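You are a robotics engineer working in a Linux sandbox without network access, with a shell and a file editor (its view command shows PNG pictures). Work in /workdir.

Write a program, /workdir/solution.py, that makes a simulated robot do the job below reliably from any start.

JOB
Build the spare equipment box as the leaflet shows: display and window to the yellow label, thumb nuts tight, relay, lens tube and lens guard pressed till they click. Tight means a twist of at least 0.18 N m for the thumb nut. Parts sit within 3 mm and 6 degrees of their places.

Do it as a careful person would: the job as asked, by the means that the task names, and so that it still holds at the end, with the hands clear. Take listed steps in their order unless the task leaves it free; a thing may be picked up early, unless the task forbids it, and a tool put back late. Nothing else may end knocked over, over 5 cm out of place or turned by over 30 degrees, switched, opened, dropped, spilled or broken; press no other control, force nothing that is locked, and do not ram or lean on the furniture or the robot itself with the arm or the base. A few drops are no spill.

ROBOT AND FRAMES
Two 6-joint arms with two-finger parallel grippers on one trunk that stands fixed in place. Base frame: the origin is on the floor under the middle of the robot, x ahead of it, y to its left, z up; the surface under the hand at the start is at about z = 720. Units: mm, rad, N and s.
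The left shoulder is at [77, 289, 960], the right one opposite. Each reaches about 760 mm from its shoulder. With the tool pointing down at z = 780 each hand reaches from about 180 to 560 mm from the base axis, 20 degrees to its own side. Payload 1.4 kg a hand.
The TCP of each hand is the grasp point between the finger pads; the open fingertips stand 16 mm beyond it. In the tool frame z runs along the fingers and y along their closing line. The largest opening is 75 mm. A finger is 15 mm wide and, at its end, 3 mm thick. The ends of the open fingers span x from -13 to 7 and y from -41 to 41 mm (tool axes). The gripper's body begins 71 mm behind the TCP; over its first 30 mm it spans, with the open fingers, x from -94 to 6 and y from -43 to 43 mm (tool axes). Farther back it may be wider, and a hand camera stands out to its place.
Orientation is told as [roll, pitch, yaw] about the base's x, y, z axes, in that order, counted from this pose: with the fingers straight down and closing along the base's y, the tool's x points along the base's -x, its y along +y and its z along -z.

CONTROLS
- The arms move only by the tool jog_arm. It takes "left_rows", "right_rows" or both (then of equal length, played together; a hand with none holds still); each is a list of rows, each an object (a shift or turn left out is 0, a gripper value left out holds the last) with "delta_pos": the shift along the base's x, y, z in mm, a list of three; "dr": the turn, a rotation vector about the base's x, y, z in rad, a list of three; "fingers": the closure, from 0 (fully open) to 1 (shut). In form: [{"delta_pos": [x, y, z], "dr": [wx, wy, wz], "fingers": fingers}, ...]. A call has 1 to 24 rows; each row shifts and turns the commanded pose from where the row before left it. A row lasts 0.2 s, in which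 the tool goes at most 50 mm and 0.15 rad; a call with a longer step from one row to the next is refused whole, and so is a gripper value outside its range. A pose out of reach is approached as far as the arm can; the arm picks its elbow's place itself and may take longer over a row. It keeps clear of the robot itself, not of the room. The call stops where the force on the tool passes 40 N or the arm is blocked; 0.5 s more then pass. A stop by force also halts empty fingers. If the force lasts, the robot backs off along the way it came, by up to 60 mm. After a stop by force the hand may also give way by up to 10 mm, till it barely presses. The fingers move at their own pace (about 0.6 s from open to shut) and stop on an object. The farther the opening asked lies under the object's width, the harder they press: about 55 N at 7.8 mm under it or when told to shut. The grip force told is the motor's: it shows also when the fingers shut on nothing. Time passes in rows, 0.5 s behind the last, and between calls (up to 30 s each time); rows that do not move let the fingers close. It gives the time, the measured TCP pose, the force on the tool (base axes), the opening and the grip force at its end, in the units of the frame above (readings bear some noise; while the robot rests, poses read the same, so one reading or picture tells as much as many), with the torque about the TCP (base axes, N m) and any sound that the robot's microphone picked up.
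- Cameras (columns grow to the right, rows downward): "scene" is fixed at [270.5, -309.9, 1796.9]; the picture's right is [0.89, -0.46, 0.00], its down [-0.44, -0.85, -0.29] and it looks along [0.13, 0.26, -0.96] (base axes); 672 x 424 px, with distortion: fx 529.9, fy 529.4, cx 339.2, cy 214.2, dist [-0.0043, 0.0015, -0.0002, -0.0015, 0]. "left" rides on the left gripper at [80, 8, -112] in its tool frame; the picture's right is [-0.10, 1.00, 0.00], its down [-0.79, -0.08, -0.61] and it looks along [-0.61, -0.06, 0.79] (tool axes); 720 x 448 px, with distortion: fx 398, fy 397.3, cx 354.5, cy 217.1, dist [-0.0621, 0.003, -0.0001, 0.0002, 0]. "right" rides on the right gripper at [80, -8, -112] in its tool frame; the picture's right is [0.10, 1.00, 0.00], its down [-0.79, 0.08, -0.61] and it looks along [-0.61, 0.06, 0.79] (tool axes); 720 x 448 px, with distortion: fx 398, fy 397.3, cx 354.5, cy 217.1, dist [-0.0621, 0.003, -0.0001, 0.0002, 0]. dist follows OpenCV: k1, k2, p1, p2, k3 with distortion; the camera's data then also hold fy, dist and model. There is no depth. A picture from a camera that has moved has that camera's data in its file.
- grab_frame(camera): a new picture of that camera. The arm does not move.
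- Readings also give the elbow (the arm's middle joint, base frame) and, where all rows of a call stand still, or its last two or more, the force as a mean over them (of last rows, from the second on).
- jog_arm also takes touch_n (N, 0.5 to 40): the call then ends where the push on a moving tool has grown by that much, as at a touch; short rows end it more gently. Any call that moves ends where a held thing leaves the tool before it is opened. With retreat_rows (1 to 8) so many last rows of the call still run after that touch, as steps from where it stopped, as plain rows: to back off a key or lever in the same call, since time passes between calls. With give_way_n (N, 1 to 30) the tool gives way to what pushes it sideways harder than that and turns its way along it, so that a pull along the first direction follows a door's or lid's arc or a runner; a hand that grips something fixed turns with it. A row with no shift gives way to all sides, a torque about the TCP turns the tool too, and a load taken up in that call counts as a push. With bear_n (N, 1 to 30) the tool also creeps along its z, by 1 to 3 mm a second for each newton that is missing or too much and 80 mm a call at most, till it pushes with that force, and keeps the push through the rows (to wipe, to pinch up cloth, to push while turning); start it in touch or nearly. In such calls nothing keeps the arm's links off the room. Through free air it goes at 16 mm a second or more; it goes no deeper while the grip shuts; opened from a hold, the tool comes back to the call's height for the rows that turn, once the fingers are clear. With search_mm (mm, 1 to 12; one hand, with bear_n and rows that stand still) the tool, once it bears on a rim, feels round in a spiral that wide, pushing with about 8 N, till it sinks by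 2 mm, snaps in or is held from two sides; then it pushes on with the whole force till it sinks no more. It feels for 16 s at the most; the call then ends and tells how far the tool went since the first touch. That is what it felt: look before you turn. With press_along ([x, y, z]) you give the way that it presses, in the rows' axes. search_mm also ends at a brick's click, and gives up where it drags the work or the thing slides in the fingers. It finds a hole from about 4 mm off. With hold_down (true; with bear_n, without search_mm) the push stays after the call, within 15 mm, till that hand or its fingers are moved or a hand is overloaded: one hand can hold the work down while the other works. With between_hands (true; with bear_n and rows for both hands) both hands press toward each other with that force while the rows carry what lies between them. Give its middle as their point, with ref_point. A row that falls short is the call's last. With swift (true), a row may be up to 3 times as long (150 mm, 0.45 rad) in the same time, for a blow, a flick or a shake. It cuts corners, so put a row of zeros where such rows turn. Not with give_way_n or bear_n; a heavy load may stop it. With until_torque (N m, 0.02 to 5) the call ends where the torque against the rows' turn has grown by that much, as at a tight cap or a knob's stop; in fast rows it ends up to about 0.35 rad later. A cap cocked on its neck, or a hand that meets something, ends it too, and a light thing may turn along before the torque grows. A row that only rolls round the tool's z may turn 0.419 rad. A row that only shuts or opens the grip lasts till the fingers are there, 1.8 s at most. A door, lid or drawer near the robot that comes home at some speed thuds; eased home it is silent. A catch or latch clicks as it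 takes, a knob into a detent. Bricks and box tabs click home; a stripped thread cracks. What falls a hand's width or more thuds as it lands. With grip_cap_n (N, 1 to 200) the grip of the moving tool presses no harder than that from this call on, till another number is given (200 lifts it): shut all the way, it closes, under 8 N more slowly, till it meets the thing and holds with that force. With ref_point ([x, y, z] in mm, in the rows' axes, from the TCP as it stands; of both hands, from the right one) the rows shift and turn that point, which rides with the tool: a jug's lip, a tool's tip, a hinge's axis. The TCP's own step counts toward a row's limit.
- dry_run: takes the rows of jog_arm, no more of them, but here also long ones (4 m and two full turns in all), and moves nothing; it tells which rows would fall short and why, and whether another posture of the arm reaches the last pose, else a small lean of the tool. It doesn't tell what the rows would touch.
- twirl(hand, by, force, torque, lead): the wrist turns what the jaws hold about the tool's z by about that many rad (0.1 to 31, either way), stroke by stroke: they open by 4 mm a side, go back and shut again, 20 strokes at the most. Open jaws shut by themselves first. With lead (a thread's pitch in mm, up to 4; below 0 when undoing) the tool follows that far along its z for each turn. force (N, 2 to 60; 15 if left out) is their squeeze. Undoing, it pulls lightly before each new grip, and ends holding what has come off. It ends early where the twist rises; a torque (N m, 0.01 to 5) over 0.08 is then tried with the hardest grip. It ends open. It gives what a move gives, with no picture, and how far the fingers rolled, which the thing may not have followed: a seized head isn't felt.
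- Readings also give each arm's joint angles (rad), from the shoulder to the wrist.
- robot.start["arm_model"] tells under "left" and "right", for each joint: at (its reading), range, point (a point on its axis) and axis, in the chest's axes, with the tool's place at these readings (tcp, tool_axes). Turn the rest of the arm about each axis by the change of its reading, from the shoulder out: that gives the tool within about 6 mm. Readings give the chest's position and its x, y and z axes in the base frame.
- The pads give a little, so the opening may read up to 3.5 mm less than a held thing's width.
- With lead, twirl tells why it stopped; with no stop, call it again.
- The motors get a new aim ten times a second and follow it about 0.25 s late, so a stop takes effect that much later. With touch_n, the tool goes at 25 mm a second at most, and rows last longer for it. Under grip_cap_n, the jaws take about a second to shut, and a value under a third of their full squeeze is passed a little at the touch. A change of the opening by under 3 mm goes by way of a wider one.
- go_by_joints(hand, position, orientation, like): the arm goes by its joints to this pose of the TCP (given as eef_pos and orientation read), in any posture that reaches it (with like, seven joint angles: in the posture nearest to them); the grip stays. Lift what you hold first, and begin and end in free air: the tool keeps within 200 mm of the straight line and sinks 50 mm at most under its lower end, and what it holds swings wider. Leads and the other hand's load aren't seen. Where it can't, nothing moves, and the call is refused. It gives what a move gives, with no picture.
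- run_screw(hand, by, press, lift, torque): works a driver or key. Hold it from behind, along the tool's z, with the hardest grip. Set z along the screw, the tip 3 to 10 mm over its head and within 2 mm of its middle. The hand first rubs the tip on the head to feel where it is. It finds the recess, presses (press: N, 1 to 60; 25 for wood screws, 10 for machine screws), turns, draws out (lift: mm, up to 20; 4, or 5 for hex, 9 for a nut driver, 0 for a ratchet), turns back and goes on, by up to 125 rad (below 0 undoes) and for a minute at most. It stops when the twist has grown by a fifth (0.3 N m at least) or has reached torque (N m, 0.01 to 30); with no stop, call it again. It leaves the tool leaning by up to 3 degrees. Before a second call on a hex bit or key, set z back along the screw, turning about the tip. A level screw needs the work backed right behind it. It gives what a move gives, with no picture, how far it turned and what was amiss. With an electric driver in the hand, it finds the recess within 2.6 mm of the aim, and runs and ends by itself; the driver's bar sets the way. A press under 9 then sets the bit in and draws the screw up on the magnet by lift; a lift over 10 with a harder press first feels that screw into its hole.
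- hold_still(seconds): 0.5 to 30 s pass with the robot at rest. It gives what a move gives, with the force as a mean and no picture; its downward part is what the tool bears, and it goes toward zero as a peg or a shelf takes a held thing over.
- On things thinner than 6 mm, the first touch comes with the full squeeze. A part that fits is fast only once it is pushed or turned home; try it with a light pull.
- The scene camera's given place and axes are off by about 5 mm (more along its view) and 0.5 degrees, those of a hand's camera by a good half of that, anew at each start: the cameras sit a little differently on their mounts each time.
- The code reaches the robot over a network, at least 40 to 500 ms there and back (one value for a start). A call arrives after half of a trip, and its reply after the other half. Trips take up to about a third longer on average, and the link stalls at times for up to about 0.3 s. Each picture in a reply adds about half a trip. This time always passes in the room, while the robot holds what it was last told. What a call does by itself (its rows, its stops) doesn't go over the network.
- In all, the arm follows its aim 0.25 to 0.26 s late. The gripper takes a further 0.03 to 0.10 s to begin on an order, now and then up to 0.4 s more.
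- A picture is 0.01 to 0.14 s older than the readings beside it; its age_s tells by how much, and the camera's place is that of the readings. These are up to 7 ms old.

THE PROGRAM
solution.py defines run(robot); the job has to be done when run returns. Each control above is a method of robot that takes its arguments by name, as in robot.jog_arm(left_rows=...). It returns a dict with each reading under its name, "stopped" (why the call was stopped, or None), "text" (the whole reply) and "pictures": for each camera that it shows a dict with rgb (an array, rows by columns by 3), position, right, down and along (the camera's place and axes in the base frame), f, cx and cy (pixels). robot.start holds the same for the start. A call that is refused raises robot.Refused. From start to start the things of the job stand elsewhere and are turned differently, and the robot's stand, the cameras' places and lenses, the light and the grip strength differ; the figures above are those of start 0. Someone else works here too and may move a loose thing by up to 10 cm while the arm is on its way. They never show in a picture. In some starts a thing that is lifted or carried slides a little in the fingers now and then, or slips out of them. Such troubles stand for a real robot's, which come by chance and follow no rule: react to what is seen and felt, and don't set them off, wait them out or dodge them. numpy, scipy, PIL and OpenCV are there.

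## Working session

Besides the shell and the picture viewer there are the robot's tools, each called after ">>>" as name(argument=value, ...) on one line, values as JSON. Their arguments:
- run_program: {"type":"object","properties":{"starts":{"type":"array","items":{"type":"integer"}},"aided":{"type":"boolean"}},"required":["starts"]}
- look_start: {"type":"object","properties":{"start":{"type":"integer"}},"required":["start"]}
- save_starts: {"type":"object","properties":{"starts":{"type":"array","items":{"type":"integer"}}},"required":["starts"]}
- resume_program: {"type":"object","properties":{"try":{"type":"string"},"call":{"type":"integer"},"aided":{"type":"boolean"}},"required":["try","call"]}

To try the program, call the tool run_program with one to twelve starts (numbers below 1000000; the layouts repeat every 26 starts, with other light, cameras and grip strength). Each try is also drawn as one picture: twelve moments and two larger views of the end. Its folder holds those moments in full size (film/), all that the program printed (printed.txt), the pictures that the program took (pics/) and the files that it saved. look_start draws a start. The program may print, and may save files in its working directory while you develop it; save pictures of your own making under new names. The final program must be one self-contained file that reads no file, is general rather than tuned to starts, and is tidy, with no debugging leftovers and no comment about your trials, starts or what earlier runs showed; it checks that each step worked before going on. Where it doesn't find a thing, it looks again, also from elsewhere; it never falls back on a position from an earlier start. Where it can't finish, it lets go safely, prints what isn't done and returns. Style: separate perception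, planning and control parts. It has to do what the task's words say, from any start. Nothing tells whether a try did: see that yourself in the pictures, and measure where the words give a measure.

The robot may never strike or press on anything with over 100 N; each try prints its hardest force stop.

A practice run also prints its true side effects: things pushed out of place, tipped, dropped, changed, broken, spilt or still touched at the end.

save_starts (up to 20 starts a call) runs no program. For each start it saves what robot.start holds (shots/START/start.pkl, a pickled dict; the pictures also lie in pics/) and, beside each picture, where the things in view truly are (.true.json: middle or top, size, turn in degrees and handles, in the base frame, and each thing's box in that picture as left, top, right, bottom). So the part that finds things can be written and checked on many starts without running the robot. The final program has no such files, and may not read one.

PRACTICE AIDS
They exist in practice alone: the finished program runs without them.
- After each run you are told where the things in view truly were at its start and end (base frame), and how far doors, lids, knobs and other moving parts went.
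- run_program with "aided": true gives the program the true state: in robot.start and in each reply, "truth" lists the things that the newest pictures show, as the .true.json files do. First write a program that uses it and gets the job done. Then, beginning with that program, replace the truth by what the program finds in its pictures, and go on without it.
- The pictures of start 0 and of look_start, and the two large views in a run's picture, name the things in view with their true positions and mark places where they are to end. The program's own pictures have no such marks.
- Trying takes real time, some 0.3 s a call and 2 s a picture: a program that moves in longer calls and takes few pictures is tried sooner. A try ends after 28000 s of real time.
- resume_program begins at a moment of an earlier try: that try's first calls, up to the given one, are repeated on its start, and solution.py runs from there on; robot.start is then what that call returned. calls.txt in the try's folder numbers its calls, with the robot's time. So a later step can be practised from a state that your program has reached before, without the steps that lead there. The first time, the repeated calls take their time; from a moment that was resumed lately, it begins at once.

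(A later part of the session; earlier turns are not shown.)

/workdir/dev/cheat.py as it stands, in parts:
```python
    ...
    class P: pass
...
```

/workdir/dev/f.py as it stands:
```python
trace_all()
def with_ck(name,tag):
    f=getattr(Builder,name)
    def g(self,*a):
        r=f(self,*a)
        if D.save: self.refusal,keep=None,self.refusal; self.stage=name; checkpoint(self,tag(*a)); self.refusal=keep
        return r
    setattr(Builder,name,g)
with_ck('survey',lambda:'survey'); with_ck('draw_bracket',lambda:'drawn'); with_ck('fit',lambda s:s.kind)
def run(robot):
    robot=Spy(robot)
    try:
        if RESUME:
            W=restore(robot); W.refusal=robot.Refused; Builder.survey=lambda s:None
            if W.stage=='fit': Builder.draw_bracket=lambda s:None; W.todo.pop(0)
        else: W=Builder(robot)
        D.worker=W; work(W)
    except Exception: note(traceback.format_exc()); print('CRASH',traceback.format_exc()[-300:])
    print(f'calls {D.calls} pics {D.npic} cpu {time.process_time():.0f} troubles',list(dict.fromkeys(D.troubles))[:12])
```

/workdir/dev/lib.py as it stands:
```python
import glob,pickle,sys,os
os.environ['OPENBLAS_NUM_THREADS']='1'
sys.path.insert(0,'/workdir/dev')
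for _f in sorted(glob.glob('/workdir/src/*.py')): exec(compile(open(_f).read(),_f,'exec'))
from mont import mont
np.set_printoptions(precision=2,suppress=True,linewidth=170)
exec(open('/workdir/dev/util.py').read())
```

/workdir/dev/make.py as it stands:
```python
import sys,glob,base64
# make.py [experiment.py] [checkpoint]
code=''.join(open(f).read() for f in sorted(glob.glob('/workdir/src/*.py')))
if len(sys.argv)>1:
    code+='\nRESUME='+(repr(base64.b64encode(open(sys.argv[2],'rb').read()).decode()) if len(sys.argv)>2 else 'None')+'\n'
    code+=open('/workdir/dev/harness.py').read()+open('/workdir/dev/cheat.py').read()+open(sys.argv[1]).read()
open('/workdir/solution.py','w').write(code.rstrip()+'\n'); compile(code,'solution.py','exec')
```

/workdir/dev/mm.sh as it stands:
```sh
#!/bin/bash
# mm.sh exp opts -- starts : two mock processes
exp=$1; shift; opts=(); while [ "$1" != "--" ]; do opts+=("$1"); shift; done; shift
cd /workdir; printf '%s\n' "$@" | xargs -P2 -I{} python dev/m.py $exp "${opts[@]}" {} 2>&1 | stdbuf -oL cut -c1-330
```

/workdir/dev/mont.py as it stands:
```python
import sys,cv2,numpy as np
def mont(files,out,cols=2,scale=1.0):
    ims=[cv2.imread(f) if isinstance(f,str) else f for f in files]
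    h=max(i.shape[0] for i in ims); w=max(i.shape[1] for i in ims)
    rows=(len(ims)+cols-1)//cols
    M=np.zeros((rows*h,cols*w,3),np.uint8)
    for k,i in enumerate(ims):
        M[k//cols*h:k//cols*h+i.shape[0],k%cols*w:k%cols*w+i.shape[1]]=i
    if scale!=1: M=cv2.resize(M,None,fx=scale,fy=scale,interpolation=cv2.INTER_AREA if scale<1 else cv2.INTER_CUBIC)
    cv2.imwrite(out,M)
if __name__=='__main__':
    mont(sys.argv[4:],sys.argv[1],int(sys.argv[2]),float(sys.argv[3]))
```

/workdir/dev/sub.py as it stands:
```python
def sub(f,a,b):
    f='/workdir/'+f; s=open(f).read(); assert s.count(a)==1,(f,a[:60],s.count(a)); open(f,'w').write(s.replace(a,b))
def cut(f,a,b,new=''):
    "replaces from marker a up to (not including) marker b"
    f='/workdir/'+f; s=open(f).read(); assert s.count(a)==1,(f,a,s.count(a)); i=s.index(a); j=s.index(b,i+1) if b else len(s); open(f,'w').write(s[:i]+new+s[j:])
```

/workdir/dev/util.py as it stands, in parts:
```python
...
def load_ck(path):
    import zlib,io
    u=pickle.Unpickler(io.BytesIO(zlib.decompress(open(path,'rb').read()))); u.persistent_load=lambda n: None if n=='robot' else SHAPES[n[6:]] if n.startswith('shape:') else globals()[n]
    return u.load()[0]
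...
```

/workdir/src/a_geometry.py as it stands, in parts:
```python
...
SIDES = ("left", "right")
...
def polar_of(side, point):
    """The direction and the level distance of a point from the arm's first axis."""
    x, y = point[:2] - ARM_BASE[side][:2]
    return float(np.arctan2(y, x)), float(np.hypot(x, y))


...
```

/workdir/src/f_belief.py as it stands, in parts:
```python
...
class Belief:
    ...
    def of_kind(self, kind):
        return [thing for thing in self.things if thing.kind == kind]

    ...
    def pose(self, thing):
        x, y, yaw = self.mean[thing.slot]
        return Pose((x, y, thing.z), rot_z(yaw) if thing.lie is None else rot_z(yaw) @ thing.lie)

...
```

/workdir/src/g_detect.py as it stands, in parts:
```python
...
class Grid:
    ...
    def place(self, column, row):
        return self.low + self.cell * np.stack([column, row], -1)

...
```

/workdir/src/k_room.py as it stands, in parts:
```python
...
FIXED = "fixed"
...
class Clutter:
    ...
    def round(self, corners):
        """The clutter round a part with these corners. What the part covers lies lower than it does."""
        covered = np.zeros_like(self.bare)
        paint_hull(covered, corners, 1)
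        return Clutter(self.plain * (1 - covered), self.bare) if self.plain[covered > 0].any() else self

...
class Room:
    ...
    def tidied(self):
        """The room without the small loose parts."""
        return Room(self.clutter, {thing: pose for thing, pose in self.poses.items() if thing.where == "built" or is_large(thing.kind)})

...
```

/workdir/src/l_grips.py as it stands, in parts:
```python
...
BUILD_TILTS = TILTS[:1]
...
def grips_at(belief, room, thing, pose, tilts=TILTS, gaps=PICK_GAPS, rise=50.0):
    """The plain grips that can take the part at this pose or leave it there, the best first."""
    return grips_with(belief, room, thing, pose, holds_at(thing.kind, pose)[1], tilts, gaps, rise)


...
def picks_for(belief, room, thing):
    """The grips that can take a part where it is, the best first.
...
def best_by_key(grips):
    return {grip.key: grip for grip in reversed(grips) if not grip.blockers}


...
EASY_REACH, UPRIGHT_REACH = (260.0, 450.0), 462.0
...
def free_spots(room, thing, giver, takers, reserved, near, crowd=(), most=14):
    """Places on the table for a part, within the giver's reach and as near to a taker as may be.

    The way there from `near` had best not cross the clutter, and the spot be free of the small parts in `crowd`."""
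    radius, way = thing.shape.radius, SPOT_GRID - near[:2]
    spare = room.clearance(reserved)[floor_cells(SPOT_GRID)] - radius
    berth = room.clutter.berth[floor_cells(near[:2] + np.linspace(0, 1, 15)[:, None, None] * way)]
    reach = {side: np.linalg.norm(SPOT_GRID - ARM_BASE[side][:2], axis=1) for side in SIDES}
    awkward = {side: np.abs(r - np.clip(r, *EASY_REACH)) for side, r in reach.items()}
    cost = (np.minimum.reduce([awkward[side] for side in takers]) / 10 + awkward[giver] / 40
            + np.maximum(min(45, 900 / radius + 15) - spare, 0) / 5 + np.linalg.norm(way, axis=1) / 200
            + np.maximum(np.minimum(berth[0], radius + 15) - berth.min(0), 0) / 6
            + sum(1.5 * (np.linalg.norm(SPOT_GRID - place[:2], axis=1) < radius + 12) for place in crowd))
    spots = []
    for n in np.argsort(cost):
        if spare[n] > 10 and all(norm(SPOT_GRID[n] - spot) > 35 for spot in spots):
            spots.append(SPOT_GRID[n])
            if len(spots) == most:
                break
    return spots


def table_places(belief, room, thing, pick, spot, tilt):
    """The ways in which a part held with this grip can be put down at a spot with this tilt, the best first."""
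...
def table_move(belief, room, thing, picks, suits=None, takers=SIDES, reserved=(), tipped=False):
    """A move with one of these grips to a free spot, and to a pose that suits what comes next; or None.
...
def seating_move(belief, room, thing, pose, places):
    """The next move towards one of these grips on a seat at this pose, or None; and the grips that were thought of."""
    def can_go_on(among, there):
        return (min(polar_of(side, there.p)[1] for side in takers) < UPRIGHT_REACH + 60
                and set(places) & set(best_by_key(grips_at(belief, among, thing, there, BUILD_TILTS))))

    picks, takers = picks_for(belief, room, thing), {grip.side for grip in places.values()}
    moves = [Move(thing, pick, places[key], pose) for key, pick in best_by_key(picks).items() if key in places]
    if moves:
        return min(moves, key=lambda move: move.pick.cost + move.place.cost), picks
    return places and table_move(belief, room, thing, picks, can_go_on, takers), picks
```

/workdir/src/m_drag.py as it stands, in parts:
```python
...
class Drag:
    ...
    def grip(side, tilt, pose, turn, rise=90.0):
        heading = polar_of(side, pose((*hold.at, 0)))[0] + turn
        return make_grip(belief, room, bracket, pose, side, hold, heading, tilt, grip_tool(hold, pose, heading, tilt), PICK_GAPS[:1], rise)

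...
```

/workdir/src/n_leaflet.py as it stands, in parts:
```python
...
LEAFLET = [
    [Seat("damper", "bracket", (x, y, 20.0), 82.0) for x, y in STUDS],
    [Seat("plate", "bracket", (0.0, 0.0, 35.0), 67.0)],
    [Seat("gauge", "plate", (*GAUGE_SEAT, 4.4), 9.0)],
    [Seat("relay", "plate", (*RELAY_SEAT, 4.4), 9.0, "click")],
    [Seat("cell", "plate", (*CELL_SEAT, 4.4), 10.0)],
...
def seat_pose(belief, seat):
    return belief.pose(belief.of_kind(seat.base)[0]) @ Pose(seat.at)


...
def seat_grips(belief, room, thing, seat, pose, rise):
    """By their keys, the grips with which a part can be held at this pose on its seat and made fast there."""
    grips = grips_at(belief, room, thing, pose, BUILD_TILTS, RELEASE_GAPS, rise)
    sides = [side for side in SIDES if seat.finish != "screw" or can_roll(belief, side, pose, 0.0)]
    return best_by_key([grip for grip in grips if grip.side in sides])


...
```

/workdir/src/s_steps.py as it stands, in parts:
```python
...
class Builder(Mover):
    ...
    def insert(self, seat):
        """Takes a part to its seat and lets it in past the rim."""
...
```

```bash
cd /workdir; cat > /tmp/t1.py <<'E'
exec(open('/workdir/dev/lib.py').read())
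W=load_ck('/tmp/mock/17/end.z'); B=W.belief
t=B.of_kind('plate')[0]; print(B.pose(t), [polar_of(s,B.pose(t).p) for s in SIDES], t.where)
room=W.room(t); seat=LEAFLET[1][0]; pose=seat_pose(B,seat); print(pose)
places=seat_grips(B,room,t,seat,pose,seat.entry+25)
for k,g in places.items(): print('place',k,g.cost)
picks=picks_for(B,room,t)
for g in picks: print('pick',g.side,g.hold,round(np.degrees(g.tilt)),round(np.degrees(g.heading)),round(g.cost,1),[b if b==FIXED else b.kind for b in g.blockers])
print(seating_move(B,room,t,pose,places)[0])
E
python /tmp/t1.py; grep -n "fit\|pick\|pull\|TROUBLE" /tmp/mock/17/log.txt | cut -c1-200 | head -40
```

```text
<__main__.Pose object at 0x7fc5fda17e10> [(-0.3589109660402788, 635.2401342633436), (0.5647924307877163, 704.1112495360715)] table
<__main__.Pose object at 0x7fc5fd277c50>
place ('right', Hold(width=19.6, floor=6.5, across=None, at=(3.0, 29.3), cost=3, ahead=0.0), np.float64(0.0), 95) 4.2829619660670915
place ('right', Hold(width=19.6, floor=6.5, across=None, at=(3.0, 29.3), cost=3, ahead=0.0), np.float64(0.0), 80) 4.160067113195874
place ('right', Hold(width=23.4, floor=6.5, across=None, at=(33.0, 29.3), cost=3, ahead=0.0), np.float64(0.0), 18) 3.0193145860598705
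place ('right', Hold(width=23.4, floor=6.5, across=None, at=(33.0, 29.3), cost=3, ahead=0.0), np.float64(0.0), 33) 3.0037259009176474
place ('right', Hold(width=46.7, floor=6.5, across=1.5707963267948966, at=(0.0, -26.0), cost=0.0, ahead=0.0), np.float64(0.0), 0) 0.058504580993714764
pick left Hold(width=23.4, floor=6.5, across=None, at=(33.0, 29.3), cost=3, ahead=0.0) 54 -53 6.9 []
pick left Hold(width=3.5, floor=6.5, across=0.0, at=(-36.8, -26.0), cost=5, ahead=0.0) 35 -4 7.0 []
pick left Hold(width=23.4, floor=6.5, across=None, at=(33.0, 29.3), cost=3, ahead=0.0) 52 -53 7.4 []
pick left Hold(width=3.5, floor=6.5, across=0.0, at=(36.8, -26.0), cost=5, ahead=0.0) 41 -4 7.5 []
pick left Hold(width=3.5, floor=6.5, across=0.0, at=(36.8, -26.0), cost=5, ahead=0.0) 46 -4 7.8 []
pick left Hold(width=3.5, floor=6.5, across=0.0, at=(36.8, -26.0), cost=5, ahead=0.0) 35 -4 8.1 []
pick left Hold(width=3.5, floor=6.5, across=0.0, at=(-36.8, -26.0), cost=5, ahead=0.0) 28 -4 8.2 []
pick left Hold(width=19.6, floor=6.5, across=None, at=(3.0, 29.3), cost=3, ahead=0.0) 46 -5 8.3 []
pick left Hold(width=23.4, floor=6.5, across=None, at=(33.0, 29.3), cost=3, ahead=0.0) 50 -53 8.4 []
pick left Hold(width=19.6, floor=6.5, across=None, at=(3.0, 29.3), cost=3, ahead=0.0) 50 -50 9.0 []
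pick left Hold(width=23.4, floor=6.5, across=None, at=(33.0, 29.3), cost=3, ahead=0.0) 46 -8 9.4 []
None
6:[2 7s]   pick damper#4 G(right w20 t0 h15 o40 c0.0 at[ 363. -218.  740.] )
21:[12 23s]   pick sleeve#13 G(right w14 t0 h28 o34 c0.0 at[ 394. -124.  758.] )
36:[22 38s]   pick nut#18 G(right w25 t0 h11 o45 c0.0 at[ 433. -228.  740.] )
51:[32 53s]   pick nut#19 G(right w25 t0 h9 o45 c0.0 at[ 495. -228.  740.] )
66:[42 69s]   pick damper#1 G(right w20 t0 h92 o40 c0.5 at[ 519. -157.  740.] )
81:[52 85s]   pick sleeve#11 G(right w14 t20 h28 o34 c1.1 at[519. -55. 759.] )
95:[62 102s]  pull bracket#0 Drag(P([ 631.  -133.8  720. ] y-75)->P([ 414.8 -205.5  720. ] y-16) G(right w5 t28 h22 o25 c1.5 at[574. -90. 764.] ) [] c15.1)
109:[73 125s] fit Seat(damper (-58.0, 40.0, 20.0))
112:[73 125s]  pick damper#3 G(right w20 t0 h-9 o40 c0.2 at[440. -25. 740.] )
132:[86 150s] fit Seat(damper (58.0, 40.0, 20.0))
135:[86 150s]  pick damper#4 G(right w20 t0 h-10 o40 c0.0 at[ 327. -345.  740.] )
155:[99 176s] fit Seat(damper (-58.0, -40.0, 20.0))
158:[99 176s]  pick damper#1 G(right w20 t0 h57 o40 c0.0 at[277.  40. 740.] )
178:[112 204s] fit Seat(damper (58.0, -40.0, 20.0))
180:[112 204s]   pick damper#2 G(left w20 t41 h-10 o40 c2.2 at[688. 189. 740.] )
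197:[124 229s]  pick damper#2 G(right w20 t0 h32 o40 c0.0 at[435. -68. 740.] )
220:[140 266s] fit Seat(plate (0.0, 0.0, 35.0))
222:[140 266s]   TROUBLE the plate is out of reach
```

```bash
cd /workdir; cat >> /tmp/t1.py <<'E'
among=room.tidied(); takers={'right'}; P=B.pose(t)
crowd = [place.p for other, place in room.poses.items() if other not in among.poses]
for pick in sorted(best_by_key(picks).values(), key=lambda grip: grip.cost + 4 * (grip.side not in takers))[:8]:
    print('PICK',pick.hold.width,round(np.degrees(pick.tilt)),round(np.degrees(pick.heading)))
    for spot in free_spots(among,t,pick.side,takers,(),P.p,crowd):
        ms=list(table_places(B,among,t,pick,spot,pick.tilt))
        print('  ',spot,[round(polar_of(s,spot)[1]) for s in SIDES],len(ms),[(round(np.degrees(m.pose.yaw)),len(set(places)&set(best_by_key(grips_at(B,among,t,m.pose,BUILD_TILTS))))) for m in ms])
E
python /tmp/t1.py | tail -n +18 | head -70
```

```text
pick left Hold(width=23.4, floor=6.5, across=None, at=(33.0, 29.3), cost=3, ahead=0.0) 46 -8 9.4 []
None
PICK 23.4 54 -53
   [ 302. -356.] [699, 248] 0 []
   [ 314. -392.] [737, 270] 0 []
   [ 338. -356.] [712, 284] 0 []
   [ 290. -428.] [763, 263] 0 []
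   [ 374. -368.] [738, 321] 0 []
   [ 290. -464.] [798, 282] 0 []
   [ 326. -428.] [775, 295] 0 []
   [ 278. -392.] [726, 237] 0 []
   [ 362. -452.] [810, 338] 0 []
   [ 362. -404.] [766, 319] 0 []
   [ 326. -488.] [832, 326] 0 []
   [ 290. -500.] [832, 305] 0 []
   [ 290. -560.] [890, 347] 0 []
   [ 386. -548.] [909, 410] 0 []
PICK 3.5 35 -4
   [ 302. -356.] [699, 248] 0 []
   [ 314. -392.] [737, 270] 0 []
   [ 338. -356.] [712, 284] 0 []
   [ 290. -428.] [763, 263] 0 []
   [ 374. -368.] [738, 321] 0 []
   [ 290. -464.] [798, 282] 0 []
   [ 326. -428.] [775, 295] 0 []
   [ 278. -392.] [726, 237] 0 []
   [ 362. -452.] [810, 338] 0 []
   [ 362. -404.] [766, 319] 0 []
   [ 326. -488.] [832, 326] 0 []
   [ 290. -500.] [832, 305] 0 []
   [ 290. -560.] [890, 347] 0 []
   [ 386. -548.] [909, 410] 0 []
PICK 23.4 52 -53
   [ 302. -356.] [699, 248] 0 []
   [ 314. -392.] [737, 270] 0 []
   [ 338. -356.] [712, 284] 0 []
   [ 290. -428.] [763, 263] 0 []
   [ 374. -368.] [738, 321] 0 []
   [ 290. -464.] [798, 282] 0 []
   [ 326. -428.] [775, 295] 0 []
   [ 278. -392.] [726, 237] 0 []
   [ 362. -452.] [810, 338] 0 []
   [ 362. -404.] [766, 319] 0 []
   [ 326. -488.] [832, 326] 0 []
   [ 290. -500.] [832, 305] 0 []
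   [ 290. -560.] [890, 347] 0 []
   [ 386. -548.] [909, 410] 0 []
PICK 3.5 41 -4
   [ 302. -356.] [699, 248] 0 []
   [ 314. -392.] [737, 270] 0 []
   [ 338. -356.] [712, 284] 0 []
   [ 290. -428.] [763, 263] 0 []
   [ 374. -368.] [738, 321] 0 []
   [ 290. -464.] [798, 282] 0 []
   [ 326. -428.] [775, 295] 0 []
   [ 278. -392.] [726, 237] 0 []
   [ 362. -452.] [810, 338] 0 []
   [ 362. -404.] [766, 319] 0 []
   [ 326. -488.] [832, 326] 0 []
   [ 290. -500.] [832, 305] 0 []
   [ 290. -560.] [890, 347] 0 []
   [ 386. -548.] [909, 410] 0 []
PICK 3.5 46 -4
   [ 302. -356.] [699, 248] 2 [(-175, 0), (170, 0)]
   [ 314. -392.] [737, 270] 0 []
   [ 338. -356.] [712, 284] 1 [(-172, 0)]
   [ 290. -428.] [763, 263] 0 []
   [ 374. -368.] [738, 321] 0 []
   [ 290. -464.] [798, 282] 0 []
   [ 326. -428.] [775, 295] 0 []
```

```bash
cd /workdir; python - <<'E'
import sys; sys.path.insert(0,'/workdir/dev')
from sub import *
sub('src/l_grips.py','''    cost = (np.minimum.reduce([awkward[side] for side in takers]) / 10 + awkward[giver] / 40
''','''    beyond = reach[giver] > max(polar_of(giver, near)[1], UPRIGHT_REACH) + 30
    onward = np.minimum.reduce([awkward[side] for side in takers])
    cost = (100 * beyond + 20 * (onward > 30) + onward / 10 + awkward[giver] / 40
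''')
sub('src/l_grips.py','''    return places and table_move(belief, room, thing, picks, can_go_on, takers), picks
''','''    return places and (table_move(belief, room, thing, picks, can_go_on, takers) or table_move(belief, room, thing, picks)), picks
''')
E
python /tmp/t1.py | tail -n +18 | head -34; dev/mm.sh dev/f.py -b -1 -- 17 7 8 10 18 20 22 23 24 43
```

```text
< truncated: earlier output is in /tmp/bash_jobs.1000/8538229fc3ec/stdout >
 0), (-45, 1), (-150, 0), (-30, 1), (-165, 0), (-15, 1), (-180, 0), (0, 1)]
   [314.  76.] [339, 454] 8 [(-128, 0), (-38, 1), (-143, 0), (-23, 1), (-158, 0), (-8, 1), (-173, 0), (7, 1)]
   [362.  40.] [399, 455] 13 [(-82, 0), (-97, 0), (-67, 1), (-112, 0), (-52, 1), (-127, 0), (-37, 1), (-142, 0), (-22, 1), (-157, 0), (-7, 1), (-172, 0), (8, 1)]
   [278.  76.] [313, 435] 3 [(-147, 0), (-162, 0), (-177, 0)]
   [398. -32.] [474, 431] 12 [(-86, 0), (-101, 0), (-71, 0), (-116, 0), (-56, 1), (-131, 0), (-41, 1), (-146, 0), (-26, 1), (-161, 0), (-11, 1), (4, 1)]
   [386.   4.] [440, 446] 13 [(-84, 0), (-99, 0), (-69, 1), (-114, 0), (-54, 1), (-129, 0), (-39, 3), (-144, 0), (-24, 1), (-159, 0), (-9, 1), (-174, 0), (6, 1)]
   [278. 124.] [280, 477] 2 [(-155, 0), (-170, 0)]
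   [350.   4.] [414, 420] 13 [(-87, 0), (-102, 0), (-72, 1), (-117, 0), (-57, 1), (-132, 0), (-42, 1), (-147, 0), (-27, 1), (-162, 0), (-12, 1), (-177, 0), (3, 1)]
   [278.  40.] [339, 404] 4 [(-137, 0), (-152, 0), (-167, 0), (178, 0)]
   [278.   4.] [368, 374] 6 [(-110, 0), (-125, 0), (-140, 0), (-155, 0), (-170, 0), (175, 1)]
   [314. -20.] [409, 378] 13 [(-93, 0), (-108, 0), (-78, 0), (-123, 0), (-63, 1), (-138, 0), (-48, 1), (-153, 0), (-33, 1), (-168, 0), (-18, 3), (177, 0), (-3, 1)]
   [350.  76.] [366, 475] 13 [(-79, 0), (-94, 0), (-64, 1), (-109, 0), (-49, 1), (-124, 0), (-34, 1), (-139, 0), (-19, 1), (-154, 0), (-4, 1), (-169, 0), (11, 1)]
   [278. -32.] [397, 345] 6 [(-113, 0), (-128, 0), (-143, 0), (-158, 0), (-173, 0), (172, 1)]
   [362. -32.] [449, 404] 13 [(-89, 0), (-104, 0), (-74, 1), (-119, 0), (-59, 1), (-134, 0), (-44, 0), (-149, 0), (-29, 1), (-164, 0), (-14, 1), (-179, 0), (1, 1)]
PICK 3.5 35 -4
   [314.  16.] [381, 405] 8 [(-138, 0), (-153, 0), (-123, 0), (-168, 0), (177, 0), (162, 1), (147, 1), (132, 1)]
   [314.  76.] [339, 454] 5 [(-161, 0), (-176, 0), (169, 1), (154, 1), (139, 1)]
   [362.  40.] [399, 455] 11 [(-131, 0), (-146, 0), (-116, 0), (-161, 0), (-101, 0), (-176, 0), (169, 0), (154, 1), (-56, 1), (139, 2), (-41, 1)]
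   [278.  76.] [313, 435] 5 [(-166, 0), (179, 1), (164, 1), (149, 1), (134, 1)]
   [398. -32.] [474, 431] 12 [(-134, 0), (-149, 0), (-119, 0), (-164, 0), (-104, 0), (-179, 0), (-89, 0), (166, 0), (-74, 3), (151, 1), (-59, 3), (-44, 1)]
   [386.   4.] [440, 446] 13 [(-132, 0), (-147, 0), (-117, 0), (-162, 0), (-102, 0), (-177, 0), (-87, 0), (168, 0), (-72, 1), (153, 1), (-57, 1), (138, 1), (-42, 1)]
   [278. 124.] [280, 477] 4 [(-174, 0), (171, 1), (156, 1), (141, 1)]
   [350.   4.] [414, 420] 10 [(-136, 0), (-151, 0), (-121, 0), (-166, 0), (-106, 0), (179, 0), (164, 1), (149, 1), (134, 1), (-46, 1)]
   [278.  40.] [339, 404] 6 [(-155, 0), (-170, 0), (175, 1), (160, 1), (145, 1), (130, 1)]
   [278.   4.] [368, 374] 7 [(-144, 0), (-159, 0), (-174, 0), (171, 1), (156, 1), (141, 1), (126, 1)]
   [314. -20.] [409, 378] 8 [(-142, 0), (-157, 0), (-127, 0), (-172, 0), (173, 0), (158, 1), (143, 1), (128, 1)]
   [350.  76.] [366, 475] 8 [(-128, 0), (-143, 0), (-158, 0), (-173, 0), (172, 0), (157, 1), (142, 1), (-38, 1)]
   [278. -32.] [397, 345] 7 [(-147, 0), (-162, 0), (-177, 0), (168, 1), (153, 1), (138, 1), (123, 1)]
   [362. -32.] [449, 404] 11 [(-138, 0), (-153, 0), (-123, 0), (-168, 0), (-108, 0), (177, 0), (-93, 0), (162, 1), (147, 1), (132, 1), (-48, 0)]
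PICK 23.4 52 -53
   [314.  16.] [381, 405] 13 [(-90, 0), (-105, 0), (-75, 0), (-120, 0), (-60, 1), (-135, 0), (-45, 1), (-150, 0), (-30, 1), (-165, 0), (-15, 1), (-180, 0), (0, 1)]
7 built 19 t 1460 cpu 61 [(1451, 'HIT right nut')] Stopped: the fingers missed the nut.  calls 622 pics 261 cpu 61 troubles ['620:the fingers missed the nut']
17 built 20 t 1496 cpu 76 []  calls 677 pics 305 cpu 77 troubles []
8 built 20 t 1475 cpu 63 []  calls 651 pics 287 cpu 63 troubles []
10 built 20 t 1545 cpu 64 []  calls 658 pics 281 cpu 64 troubles []
18 built 20 t 1552 cpu 94 []  calls 673 pics 289 cpu 95 troubles []
20 built 20 t 1519 cpu 102 []  calls 653 pics 275 cpu 102 troubles []
Still running in the background as job /tmp/bash_jobs.1000/8538229fc3ec (pid 11992).
```

```bash
cd /workdir; tail -42 /tmp/mock/7/log.txt | cut -c1-220; cat /tmp/bash_jobs.1000/8538229fc3ec/stdout | tail -5
```

```text
[596 1422s]     ~ jog_a r 23 [-3.  -7.4 -2.7] {'until_torque': np.float64(0.2)} at [334.0, -96.6, 832.4] F [0, 0, 0] M [0, 0, 0.24290073807484325] op 23.7 the torque grew 
[597 1423s]     ~ jog_a r 2 [0. 0. 0.]  at [334.0, -96.6, 832.4] F [0, 0, 0] M [0, 0, 0.24290073807484325] op 35.0  
[598 1425s]     ~ jog_a r 4 [-0.3 -1.8 -0.2]  at [334.0, -98.8, 833.0] F [0, 0, 0] M [0, 0, 0.24290073807484325] op 35.0  
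[599 1426s]     ~ jog_a r 2 [0. 0. 0.]  at [333.7, -98.4, 833.0] F [0, 0, 0] M [0, 0, 0.24290073807484325] op 23.7  
[599 1426s]   tighten right nut#17
[600 1427s]      ~ jog_a r 3 [-0.1 -0.2 -0. ]  at [333.6, -98.6, 832.9] F [0, 0, 0] M [0, 0, 0.2939000557963086] op 23.7  
[601 1428s]      ~ jog_a r 3 [-0.1 -0.2 -0. ]  at [333.5, -98.8, 832.9] F [0, 0, 0] M [0, 0, 0.3449001423583729] op 23.7  
[602 1430s]      ~ jog_a r 3 [-0.1 -0.2 -0. ]  at [333.4, -99.0, 832.9] F [0, 0, 0] M [0, 0, 0.3959003254453249] op 23.7  
[603 1431s]      ~ jog_a r 3 [-0.1 -0.2 -0. ]  at [333.3, -99.2, 832.9] F [0, 0, 0] M [0, 0, 0.4469003281351773] op 23.7  
[603 1431s]    -> True
[604 1432s]     ~ jog_a r 2 [0. 0. 0.]  at [333.3, -99.2, 832.9] F [0, 0, 0] M [0, 0, 0.4469003281351773] op 35.0  
[605 1433s]    ~ jog_a r 3 [ 0.3 -0.3 24.3]  at [333.7, -99.3, 856.2] F [0, 0, 0] M [0, 0, 0.4469003281351773] op 35.0  
[606 1434s]   ~ jog_a r 2 [ 0.2 -0.1 11.6]  at [334.1, -100.0, 867.9] F [0, 0, 0] M [0, 0, 0.4469003281351773] op 35.0  
[606 1434s] fit Seat(nut (-58.0, 40.0, 88.5))
[606 1434s]  retake nut#19 Seat(nut (-58.0, 40.0, 88.5))
[606 1434s]   park left
[607 1437s]     ~ jog_a r 8 [ 21.1 143.1  10.6]  at [355.2, 42.8, 878.7] F [0, 0, 0] M [0, 0, 0.4469003281351773] op 35.0  
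[608 1438s]     ~ jog_a r 3 [ -0.4   0.9 -30.2]  at [354.3, 44.6, 849.0] F [0, 0, 0] M [0, 0, 0.4469003281351773] op 35.0  
[609 1439s]     ~ jog_a r 2 [  0.2  -0.1 -13.8]  at [354.1, 44.2, 835.3] F [0, 0, 0] M [0, 0, 0.4469003281351773] op 35.0  
[610 1440s]     ~ jog_a r 2 [0. 0. 0.]  at [354.4, 44.0, 835.3] F [0, 0, 0] M [0, 0, 0.44695991721391715] op 23.7  
[610 1440s]  screw right Seat(nut (-58.0, 40.0, 88.5))
[610 1440s]   tighten right nut#19
[611 1442s]      ~ jog_a r 3 [ 0.3 -0.2  0.3]  at [354.3, 43.8, 835.2] F [0, 0, 0] M [0, 0, 0.49796021139858254] op 23.7  
[612 1443s]      ~ jog_a r 3 [-0.1 -0.2 -0. ]  at [354.2, 43.6, 835.2] F [0, 0, 0] M [0, 0, 0.5489619883785486] op 23.7  
[612 1443s]    -> True
[613 1444s]     ~ jog_a r 2 [0. 0. 0.]  at [354.2, 43.6, 835.2] F [0, 0, 0] M [0, 0, 0.5489619883785486] op 35.0  
[614 1445s]    ~ jog_a r 3 [-0.1 -0.7 23.3]  at [354.7, 43.1, 857.8] F [0, 0, 0] M [0, 0, 0.5489619883785486] op 35.0  
[615 1446s]   ~ jog_a r 2 [ 0.3 -0.4 20.2]  at [355.3, 42.1, 878.6] F [0, 0, 0] M [0, 0, 0.5489619883785486] op 35.0  
[615 1446s] fit Seat(nut (58.0, 40.0, 88.5))
[615 1446s]  retake nut#18 Seat(nut (58.0, 40.0, 88.5))
[615 1446s]   park left
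[616 1448s]     ~ jog_a r 6 [  51.4 -106.8   -2.8]  at [406.3, -64.1, 876.1] F [0, 0, 0] M [0, 0, 0.5489619883785486] op 35.0  
[617 1450s]     ~ jog_a r 3 [ -0.    0.2 -30.2]  at [406.5, -63.8, 845.8] F [0, 0, 0] M [0, 0, 0.5489619883785486] op 35.0  
[618 1451s]     ~ jog_a r 2 [ -0.2   0.1 -13.4]  at [406.0, -63.7, 830.5] F [0, 0, 0] M [0, 0, 0.5489619883785486] op 35.0  
[618 1451s]   EVENT HIT right nut
[619 1452s]     ~ jog_a r 2 [0. 0. 0.]  at [406.0, -63.7, 830.5] F [0, 0, 0] M [0, 0, 0] op 12.7  
[620 1453s]     ~ jog_a r 2 [0. 0. 0.]  at [406.0, -63.7, 830.5] F [0, 0, 0] M [0, 0, 0] op 35.0  
[620 1453s]   TROUBLE the fingers missed the nut
[621 1454s]   ~ jog_a r 4 [ 0.2 -0.6 44.5]  at [406.3, -64.8, 876.4] F [0, 0, 0] M [0, 0, 0] op 35.0  
[621 1454s] park left
[621 1454s] park right
[622 1460s]    ~ jog_a r 24 [-197.9 -436.6  106.9]  at [208.4, -500.9, 983.5] F [0, 0, 0] M [0, 0, 0] op 35.0  
17 built 20 t 1496 cpu 76 []  calls 677 pics 305 cpu 77 troubles []
8 built 20 t 1475 cpu 63 []  calls 651 pics 287 cpu 63 troubles []
10 built 20 t 1545 cpu 64 []  calls 658 pics 281 cpu 64 troubles []
18 built 20 t 1552 cpu 94 []  calls 673 pics 289 cpu 95 troubles []
20 built 20 t 1519 cpu 102 []  calls 653 pics 275 cpu 102 troubles []
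```

```bash
cd /workdir; cat src/p_hand.py src/q_watcher.py
```

```text
# ======================================================================================
# Control: one hand
# ======================================================================================

ROWS_PER_CALL = 24
# The longest step of a row: mm, rad.
LONGEST, FAST, CARRY, NEAR, SLOW = (49.5, 0.149), (45.0, 0.14), (32.0, 0.1), (16.0, 0.06), (4.0, 0.02)
LEAD_IN = np.array([0.012, 0, 0, 0, 0.01, 0.03])


class Trouble(Exception):
    """A step did not go as planned."""


def rows_between(a, b, pace):
    return max(norm(b.p - a.p) / pace[0], norm(vector_of(b.R @ a.R.T)) / pace[1])


def paced(path, pace):
    """Poses along path(0 to 1) that start and end softly and keep within the pace."""
    poses = [path(share) for share in np.linspace(0, 1, 9)]
    count = int(8 * 1.4 * max(rows_between(a, b, pace) for a, b in zip(poses, poses[1:]))) + 1
    times = np.arange(1, count + 1) / count
    return [path(share) for share in 0.3 * times + 0.7 * (1 - np.cos(np.pi * times)) / 2]


def eased(side, readings):
    """The readings after the first, with more rows wherever a nearly straight elbow would turn fast."""
    joints = [inverse(side, reading) for reading in readings]
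    elbows = [STRAIGHT_ELBOW if q is None else q[2] for q in joints]
    rows = []
    for a, b, before, after in zip(readings, readings[1:], elbows, elbows[1:]):
        count = int(abs(after - before) / 0.05) + 1 if min(before, after) < EASY_ELBOW else 1
        rows += [between(a, b, (n + 1) / count) for n in range(count)]
    return rows + rows[-1:] * (2 if min(elbows[-6:]) < EASY_ELBOW else 0)


class Hand:
    """Moves one arm. It is given true poses and works out the readings that belong to them."""

    def __init__(self, robot, side, belief):
        self.robot, self.side, self.belief = robot, side, belief
        self.thing, self.grip, self.seen_load, self.held_width, self.camera_twists = None, None, None, 0.0, []
        self.take(robot.start)
        self.command, self.parked, self.safe_level = self.read, False, 0.0

    def listen(self, reply):
        heard = "".join(line for line in reply["text"].splitlines() if "heard" in line)
        if self.thing:
            self.thing.clicks += heard.count("snap") + heard.count("click") - heard.count("pop")
        return reply

    def take(self, reply):
        self.read, self.joints = tool_of(self.side, reply), joints_of(self.side, reply)
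        self.opening = reply[self.side + "_opening"]
        self.belief.note_joints(self.side, self.joints)

    @property
    def tool(self):
        return self.belief.true_tool(self.side, self.read, self.joints)

    @property
    def load(self):
        """The held part's pose in the tool's frame."""
        return self.belief.mount(self.side) @ self.seen_load

    @property
    def carried(self):
        """The held part's pose."""
        return self.tool @ self.load

    def tool_for(self, pose):
        """The tool's pose at which the held part has this one."""
        return pose @ self.load.inv()

    def reading_for(self, tool):
        found = self.belief.joints_at(self.side, tool)
        return forward(self.side, found[1]) if found else self.read @ self.tool.inv() @ tool

    def jog(self, rows, **options):
        """Plays rows, after which the command is where the tool stands. Notices if the load has gone."""
        reply = self.listen(self.robot.jog_arm(**{self.side + "_rows": rows}, **options))
        self.take(reply)
        self.command, self.parked = self.read, False
        if self.thing and (self.opening < self.held_width - 4 or "left the tool" in (reply["stopped"] or "")):
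            thing, self.thing, pose = self.thing, None, self.carried
            self.belief.put(thing, upright(*pose(thing.shape.middle)[:2], yaw=pose.yaw), "lost")
            thing.misses = DOUBTED
            raise Trouble(f"the {thing.kind} slipped from the fingers")
        return reply

    def play(self, readings, fingers=None, **options):
        """Plays a row for each reading, or more where one would be too long. Gives the last reply."""
        poses = [self.command]
        for a, b in zip([self.command, *readings], readings):
            count = int(rows_between(a, b, LONGEST)) + 1
            poses += [between(a, b, (n + 1) / count) for n in range(count)]
        rows = [{"delta_pos": (b.p - a.p).tolist(), "dr": vector_of(b.R @ a.R.T).tolist()} for a, b in zip(poses, poses[1:])]
        if fingers is not None:
            rows[0]["fingers"] = float(np.clip(1 - fingers / FULL_OPENING, 0, 1))
        for first in range(0, len(rows), ROWS_PER_CALL):
            reply = self.jog(rows[first:first + ROWS_PER_CALL], **options)
            if reply["stopped"] or "out of reach" in reply["text"]:
                return reply
        if "bear_n" not in options:
            self.command = poses[-1]
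        return reply

    def line(self, start, tool, pace):
        """The readings for a straight move from the reading `start` to the true pose `tool`."""
        q = inverse(self.side, start)
        first = self.belief.true_tool(self.side, start, self.joints if q is None else q)
        return paced(lambda share: self.reading_for(between(first, tool, share)), pace)

    def swing(self, start, tool, pace):
        """The readings for a move in which the joints turn evenly."""
        a, b = inverse(self.side, start), inverse(self.side, self.reading_for(tool))
        if a is None or b is None:
            return self.line(start, tool, pace)
        return paced(lambda share: forward(self.side, a + share * (b - a)), pace)

    def glide(self, readings, fingers=None):
        """A move through free air. A stretched arm is moved gently and given time to come to rest."""
        reply = self.play(eased(self.side, [self.command, *readings]), fingers)
        if reply["stopped"] or norm(self.read.p - readings[-1].p) > 25:
            if "robot's body" in reply["text"]:
                self.play([self.read.shifted((10, 0, 0))])
            raise Trouble(f"the {self.side} hand did not get to its place: {reply['stopped'] or 'out of reach'}")
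        self.command = between(self.command, self.read, 0.6)

    def move(self, tool, pace=NEAR, fingers=None):
        self.glide(self.line(self.command, tool, pace), fingers)

    def stroke(self, goal, depth=0.0):
        """Comes down to the reading `goal` and on by depth, always from the same side, as the joints have play."""
        top = goal.raised(10)
        aside = forward(self.side, inverse(self.side, top) + LEAD_IN)
        rows = [self.command.raised(max(top.p[2] - self.command.p[2], 0))] * 2 + [aside, aside, between(aside, top, 0.6), top]
        rows += [goal.raised(height) for height in np.linspace(10, -depth, int(depth / 3.5) + 4)[1:]]
        return self.play(rows) if depth else self.glide(rows)

    def travel(self, ends, goal, fingers=None):
        """Up to the first end, across to the second and down to the goal."""
        pace = CARRY if self.thing else FAST
        readings = self.line(self.command, ends[0], pace)
        readings += self.swing(readings[-1], ends[1], pace)
        self.safe_level = 0.0
        self.glide(readings + self.line(readings[-1], goal, pace), fingers)
        self.safe_level = goal.p[2]

    def rise(self, height):
        """Goes straight up by this height, or as far as the arm reaches."""
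        for by in np.arange(height, 3, -6):
            if joints_for(self.belief, self.side, self.tool.raised(by)) is not None:
                return self.move(self.tool.raised(by))

    def press(self, force):
        """Presses down with this force, then takes most of the strain off the soft arm again."""
        self.play([self.command] * 10, bear_n=force)
        self.play([self.command.raised(force / 3)] * 2)
        self.command = self.read

    def set_fingers(self, opening, **options):
        return self.play([self.command] * 2, opening, **options)

    def picture(self):
        """Takes a picture. The camera's told pose is off by a steady twist, but else it is the newest reading."""
        data = self.listen(self.robot.grab_frame(camera=self.side))["pictures"][self.side]
        told, camera = told_camera(data), self.read @ MOUNTS[self.side]
        self.camera_twists.append([*(camera.p - told.p), *vector_of(camera.R @ told.R.T)])
        self.read = told.moved(np.median(self.camera_twists, 0), told.p) @ MOUNTS[self.side].inv()
        picture = Picture(self.side, data, self.read, self.joints, self.opening)
        mask_gripper(picture, self.belief.mount(self.side))
        self.belief.aim(picture)
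        return picture


# ======================================================================================
# Control: moving about and looking
# ======================================================================================

# Tool poses as polar_tool takes them: bearing, radius, height, tilt, roll.
PARK = (-0.9, 250, 980)
SURVEY_VIEWS = [(-1.0, 260, 970, 0, 0.3), (-0.65, 230, 980, 0, 0), (-0.3, 215, 950, -0.2, 0), (0.15, 230, 980, 0, 0),
                (0.5, 215, 950, -0.2, 0), (0.95, 230, 980, 0, 0), (0.9, 330, 930, 0.3, 0.6), (0.6, 380, 950, 0.25, 0),
                (0.6, 420, 910, 0, -1.3), (0.55, 520, 900, 0.55, 0), (0.1, 520, 900, 0.55, 0), (0.15, 420, 910, 0, 1.3),
                (0.1, 380, 950, 0.25, 0), (-0.35, 520, 900, 0.55, 0), (-0.45, 380, 950, 0.25, 0)]


class Watcher:
    """Both hands and what their cameras have learnt of the table."""

    def __init__(self, robot):
        self.belief = Belief()
        self.hands = {side: Hand(robot, side, self.belief) for side in SIDES}
        self.clutter, self.table_colours, self.scans = Clutter(*np.zeros((2, *FLOOR.size[::-1]), np.uint8)), {}, 0

    def one(self, kind):
        return self.belief.of_kind(kind)[0]

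    def room(self, without=None):
        clutter = self.clutter.round(self.belief.pose(without)(without.shape.corners)) if without else self.clutter
        return Room(clutter, {thing: self.belief.pose(thing) for thing in self.belief.standing([without])})

    def travel(self, hand, goal, opening=None):
        """Takes one hand to a pose in free air, with the other hand out of the way."""
        for other in self.hands.values():
            if other is not hand:
                self.park(other)
        self.cross(hand, goal, opening)

    def route(self, hand, goal, opening=None):
        load = hand.load(hand.thing.shape.skin) if hand.thing else ()
        return plan_route(self.belief, self.room(), hand.side, hand.tool, goal, max(hand.opening, opening or 0), load)

    def cross(self, hand, goal, opening=None):
        ends = self.route(hand, goal, opening)
        if ends is None:
            raise Trouble("there is no clear way for the arm")
        hand.travel(ends, goal, opening)

    def park(self, hand):
        if not hand.parked:
            self.cross(hand, polar_tool(hand.side, *PARK))
            hand.parked = True

    def look(self, hand, ignored=()):
        """Takes a picture and learns from it; a second one if it agrees badly. Gives it and each seen part's score."""
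        for last in (False, True):
            picture, kept = hand.picture(), (self.belief.mean.copy(), self.belief.cov.copy())
            picture.table = self.table_colours.get(hand.side)
            held = [(hand.thing.shape, picture.pose @ hand.seen_load)] if hand.thing else []
            scores = self.belief.observe(picture, held, ignored)
            if last or overall(scores) > 0.3 or sum(count for _, count in scores.values()) < 50:
                break
            self.belief.mean, self.belief.cov = kept
            self.belief.shake(hand.side, 3)
        for thing, (score, count) in scores.items():
            thing.misses = 0 if score > 0.4 else thing.misses + (score < 0.2 and count > 25)
        if hand.thing:
            hand.seen_load = picture.pose.inv() @ follow_load(picture, hand.thing.shape, picture.pose @ hand.seen_load).pose
        return picture, scores

    def confirm(self, hand, thing):
        """Gives a picture that shows a part where it is believed to be, or within some millimetres of that."""
        for least in (0.3, 0.36):
            picture, scores = self.look(hand)
            score, count = scores.get(thing, (0, 0))
            if score > least or count < 10:
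                return picture
            self.belief.loosen(self.belief.assembly() if thing.kind == "bracket" else [thing], 2.0, 1.5)
        thing.misses = DOUBTED
        raise Trouble(f"the {thing.kind} is not where it was")

    def looks_from(self, views, ignored=()):
        """Takes a picture from each viewpoint to which there is a clear way, as far as pictures are asked for."""
        for side, tool in views:
            if self.route(self.hands[side], tool):
                self.travel(self.hands[side], tool, 0)
                yield self.look(self.hands[side], ignored)[0]

    def scan(self):
        """Pictures of the whole table from both hands, each time from somewhat other bearings."""
        turn, self.scans = 0.15 * np.sin(2.0 * self.scans), self.scans + 1
        return list(self.looks_from((side, polar_tool(side, bearing + turn, *rest)) for side in SIDES for bearing, *rest in SURVEY_VIEWS))

    def survey(self):
        """Learns the hands' errors, the places of the parts and what else stands on the table."""
        for _ in range(3):
            pictures = self.scan()
            self.table_colours = {side: table_colour([p for p in pictures if p.side == side]) for side in SIDES}
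            for picture in pictures:
                picture.table = self.table_colours[picture.side]
            if map_table(self.belief, pictures):
                break
        else:
            raise Trouble("the bracket is not to be found")
        self.clutter = Clutter(*clutter_map(pictures, self.belief.placed(self.belief.standing())))
        for thing in self.belief.standing():
            self.face(thing, pictures)
        if any(thing.where == "lost" for thing in self.belief.things):
            self.search_table()
            self.clutter = Clutter(*clutter_map(pictures, self.belief.placed(self.belief.standing())))

    def search_table(self):
        """Looks over the whole table again for the parts that are lost."""
        lost = [thing for thing in self.belief.things if thing.where == "lost"]
        pictures = self.scan()
        for thing in lost:
            fit = locate(self.belief, pictures, thing, WORK_AREA, LOW_LEVELS)
            if fit.weight > FOUND:
                self.adopt(thing, fit.pose, pictures)

    def seek(self, thing, radius=110.0):
        """Looks for a part round the place where it was, from several sides, and else all over the table."""
        centre, pictures = footing(thing.kind, self.belief.pose(thing)), []
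        grid = Grid(centre[:2] - radius - thing.shape.radius, centre[:2] + radius + thing.shape.radius)
        ignored = self.belief.assembly() if thing.kind == "bracket" else [thing]
        for picture in self.looks_from(viewpoints(self.belief, centre)[:5], ignored):
            pictures.append(picture)
            if len(pictures) > 1:
                fit = locate(self.belief, pictures, thing, grid, levels_near(self.belief, thing), seats_for(self.belief, thing))
                if fit.weight > (0.5 if len(pictures) < 4 else FOUND):
                    return self.adopt(thing, fit.pose, pictures)
        thing.where, thing.misses = "lost", 0
        self.search_table()

    def adopt(self, thing, pose, pictures):
        """Takes a part to be at a pose where these pictures show it. The bracket takes along what is built on it."""
        old = self.belief.pose(thing)
        if thing.kind == "bracket":
            self.belief.move_assembly(upright(*pose.p, old.yaw + wrap(pose.yaw - old.yaw, np.pi)))
        else:
            self.belief.put(thing, right_way_round(pictures, thing.kind, pose, old, self.belief.placed(self.belief.standing([thing]))))
        self.belief.observe(pictures[-1])
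        self.face(thing, pictures)

    def face(self, thing, pictures):
        """Makes sure on which side a part has its front, if it has one, and looks from there if need be."""
        def evidence_in(some):
            return front_evidence(list(some), thing.kind, self.belief.pose(thing), self.belief.placed(self.belief.standing([thing])))

        if thing.kind in FRONTS and thing.lie is None:
            evidence = evidence_in(pictures)
            for view in side_views(self.belief, self.belief.pose(thing))[:5]:
                if abs(evidence) < 1.5:
                    evidence += evidence_in(self.looks_from([view]))
            if abs(evidence) < 0.5:
                thing.misses = DOUBTED
            elif evidence < 0:
                self.belief.turn_round(thing)

    def find_strays(self):
        """Seeks each loose part that has fallen or has failed to show where it was believed to be."""
        for thing in self.belief.things:
            if thing.where in ("lost", "table") and thing.misses >= DOUBTED:
                self.seek(thing)
        self.need("bracket")

    def need(self, kind):
        """Makes sure that a loose part of this kind is known."""
        for thing in sorted(self.belief.of_kind(kind), key=lambda thing: thing.where != "table"):
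            if thing.where == "lost":
                self.seek(thing)
            if thing.where == "table":
                return
        raise Trouble(f"the {kind} is not to be found")
```

```bash
cd /workdir; sleep 100; cat /tmp/bash_jobs.1000/8538229fc3ec/stdout | tail -5; cat dev/g.py
```

```text
18 built 20 t 1552 cpu 94 []  calls 673 pics 289 cpu 95 troubles []
20 built 20 t 1519 cpu 102 []  calls 653 pics 275 cpu 102 troubles []
22 built 20 t 1493 cpu 88 []  calls 644 pics 275 cpu 89 troubles []
23 built 20 t 1484 cpu 81 []  calls 629 pics 269 cpu 82 troubles []
24 built 20 t 1490 cpu 72 []  calls 647 pics 283 cpu 72 troubles []
# mock: every few lifts the part slips out and topples
exec(open('/workdir/dev/f.py').read())
def HOOK(s,d):
    h=s.held[d]
    if h and h[0][0]!='bracket' and footing(h[0][0],h[0][1])[2]>TABLE_Z+35 and not hasattr(s,'seen'+str(id(h[0]))):
        setattr(s,'seen'+str(id(h[0])),1)
        if s.rng.random()<0.6:
            lies=LIES[h[0][0]]; s.slip(d,lies[s.rng.integers(len(lies))] if lies else None); return True
```

```bash
cd /workdir; python dev/make.py; python -m pyflakes solution.py 2>&1 | head; wc solution.py; grep -n "\.up\b\|\.fast\b" src/*.py dev/*.py | head; timeout 560 dev/mm.sh dev/g.py -b -- 4 16 20 8
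```

```text
python3.13: No module named pyflakes
  2872  16987 141561 solution.py
16 built 20 t 2216 cpu 119 [(35, 'SLIP cell True'), (102, 'SLIP sleeve True'), (170, 'SLIP damper True'), (218, 'SLIP damper True'), (500, 'SLIP gauge True'), (594, 'SLIP relay True'), (764, 'SLIP tube True'), (864, 'SLIP sleeve True')]  calls 995 pics 457 cpu 120 troubles ['19:the cell slipped from the fingers', '52:the sleeve 
4 built 20 t 2079 cpu 124 [(82, 'SLIP sleeve True'), (118, 'SLIP damper True'), (125, 'SLIP damper True'), (146, 'SLIP damper True'), (438, 'SLIP damper True'), (529, 'SLIP plate False'), (594, 'SLIP gauge True'), (700, 'SLIP cell True')]  calls 958 pics 451 cpu 124 troubles ['47:the sleeve slipped from the fingers', '66:the dam
20 built 20 t 2000 cpu 116 [(115, 'SLIP damper True'), (122, 'SLIP damper True'), (398, 'SLIP plate False'), (515, 'SLIP cell True'), (600, 'SLIP drier True'), (673, 'SLIP tube True'), (681, 'SLIP hood False'), (1145, 'SLIP nut True')]  calls 913 pics 423 cpu 116 troubles ['63:the damper slipped from the fingers', '69:the damper
8 built 20 t 2111 cpu 123 [(77, 'SLIP nut True'), (141, 'SLIP damper True'), (326, 'SLIP damper True'), (416, 'SLIP plate False'), (513, 'SLIP relay True'), (579, 'SLIP cell True'), (656, 'SLIP drier True'), (824, 'SLIP sleeve True')]  calls 952 pics 447 cpu 123 troubles ['41:the nut slipped from the fingers', '72:the damper sli
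```

```bash
cd /workdir; python dev/make.py dev/f.py; python -c "compile(open('solution.py').read(),'s','exec')"; df -h /workdir /tmp | cat
```

```text
Filesystem      Size  Used Avail Use% Mounted on
/dev/vda        252G  9.9G   72G  13% /
/dev/vda        252G  9.9G   72G  13% /
```

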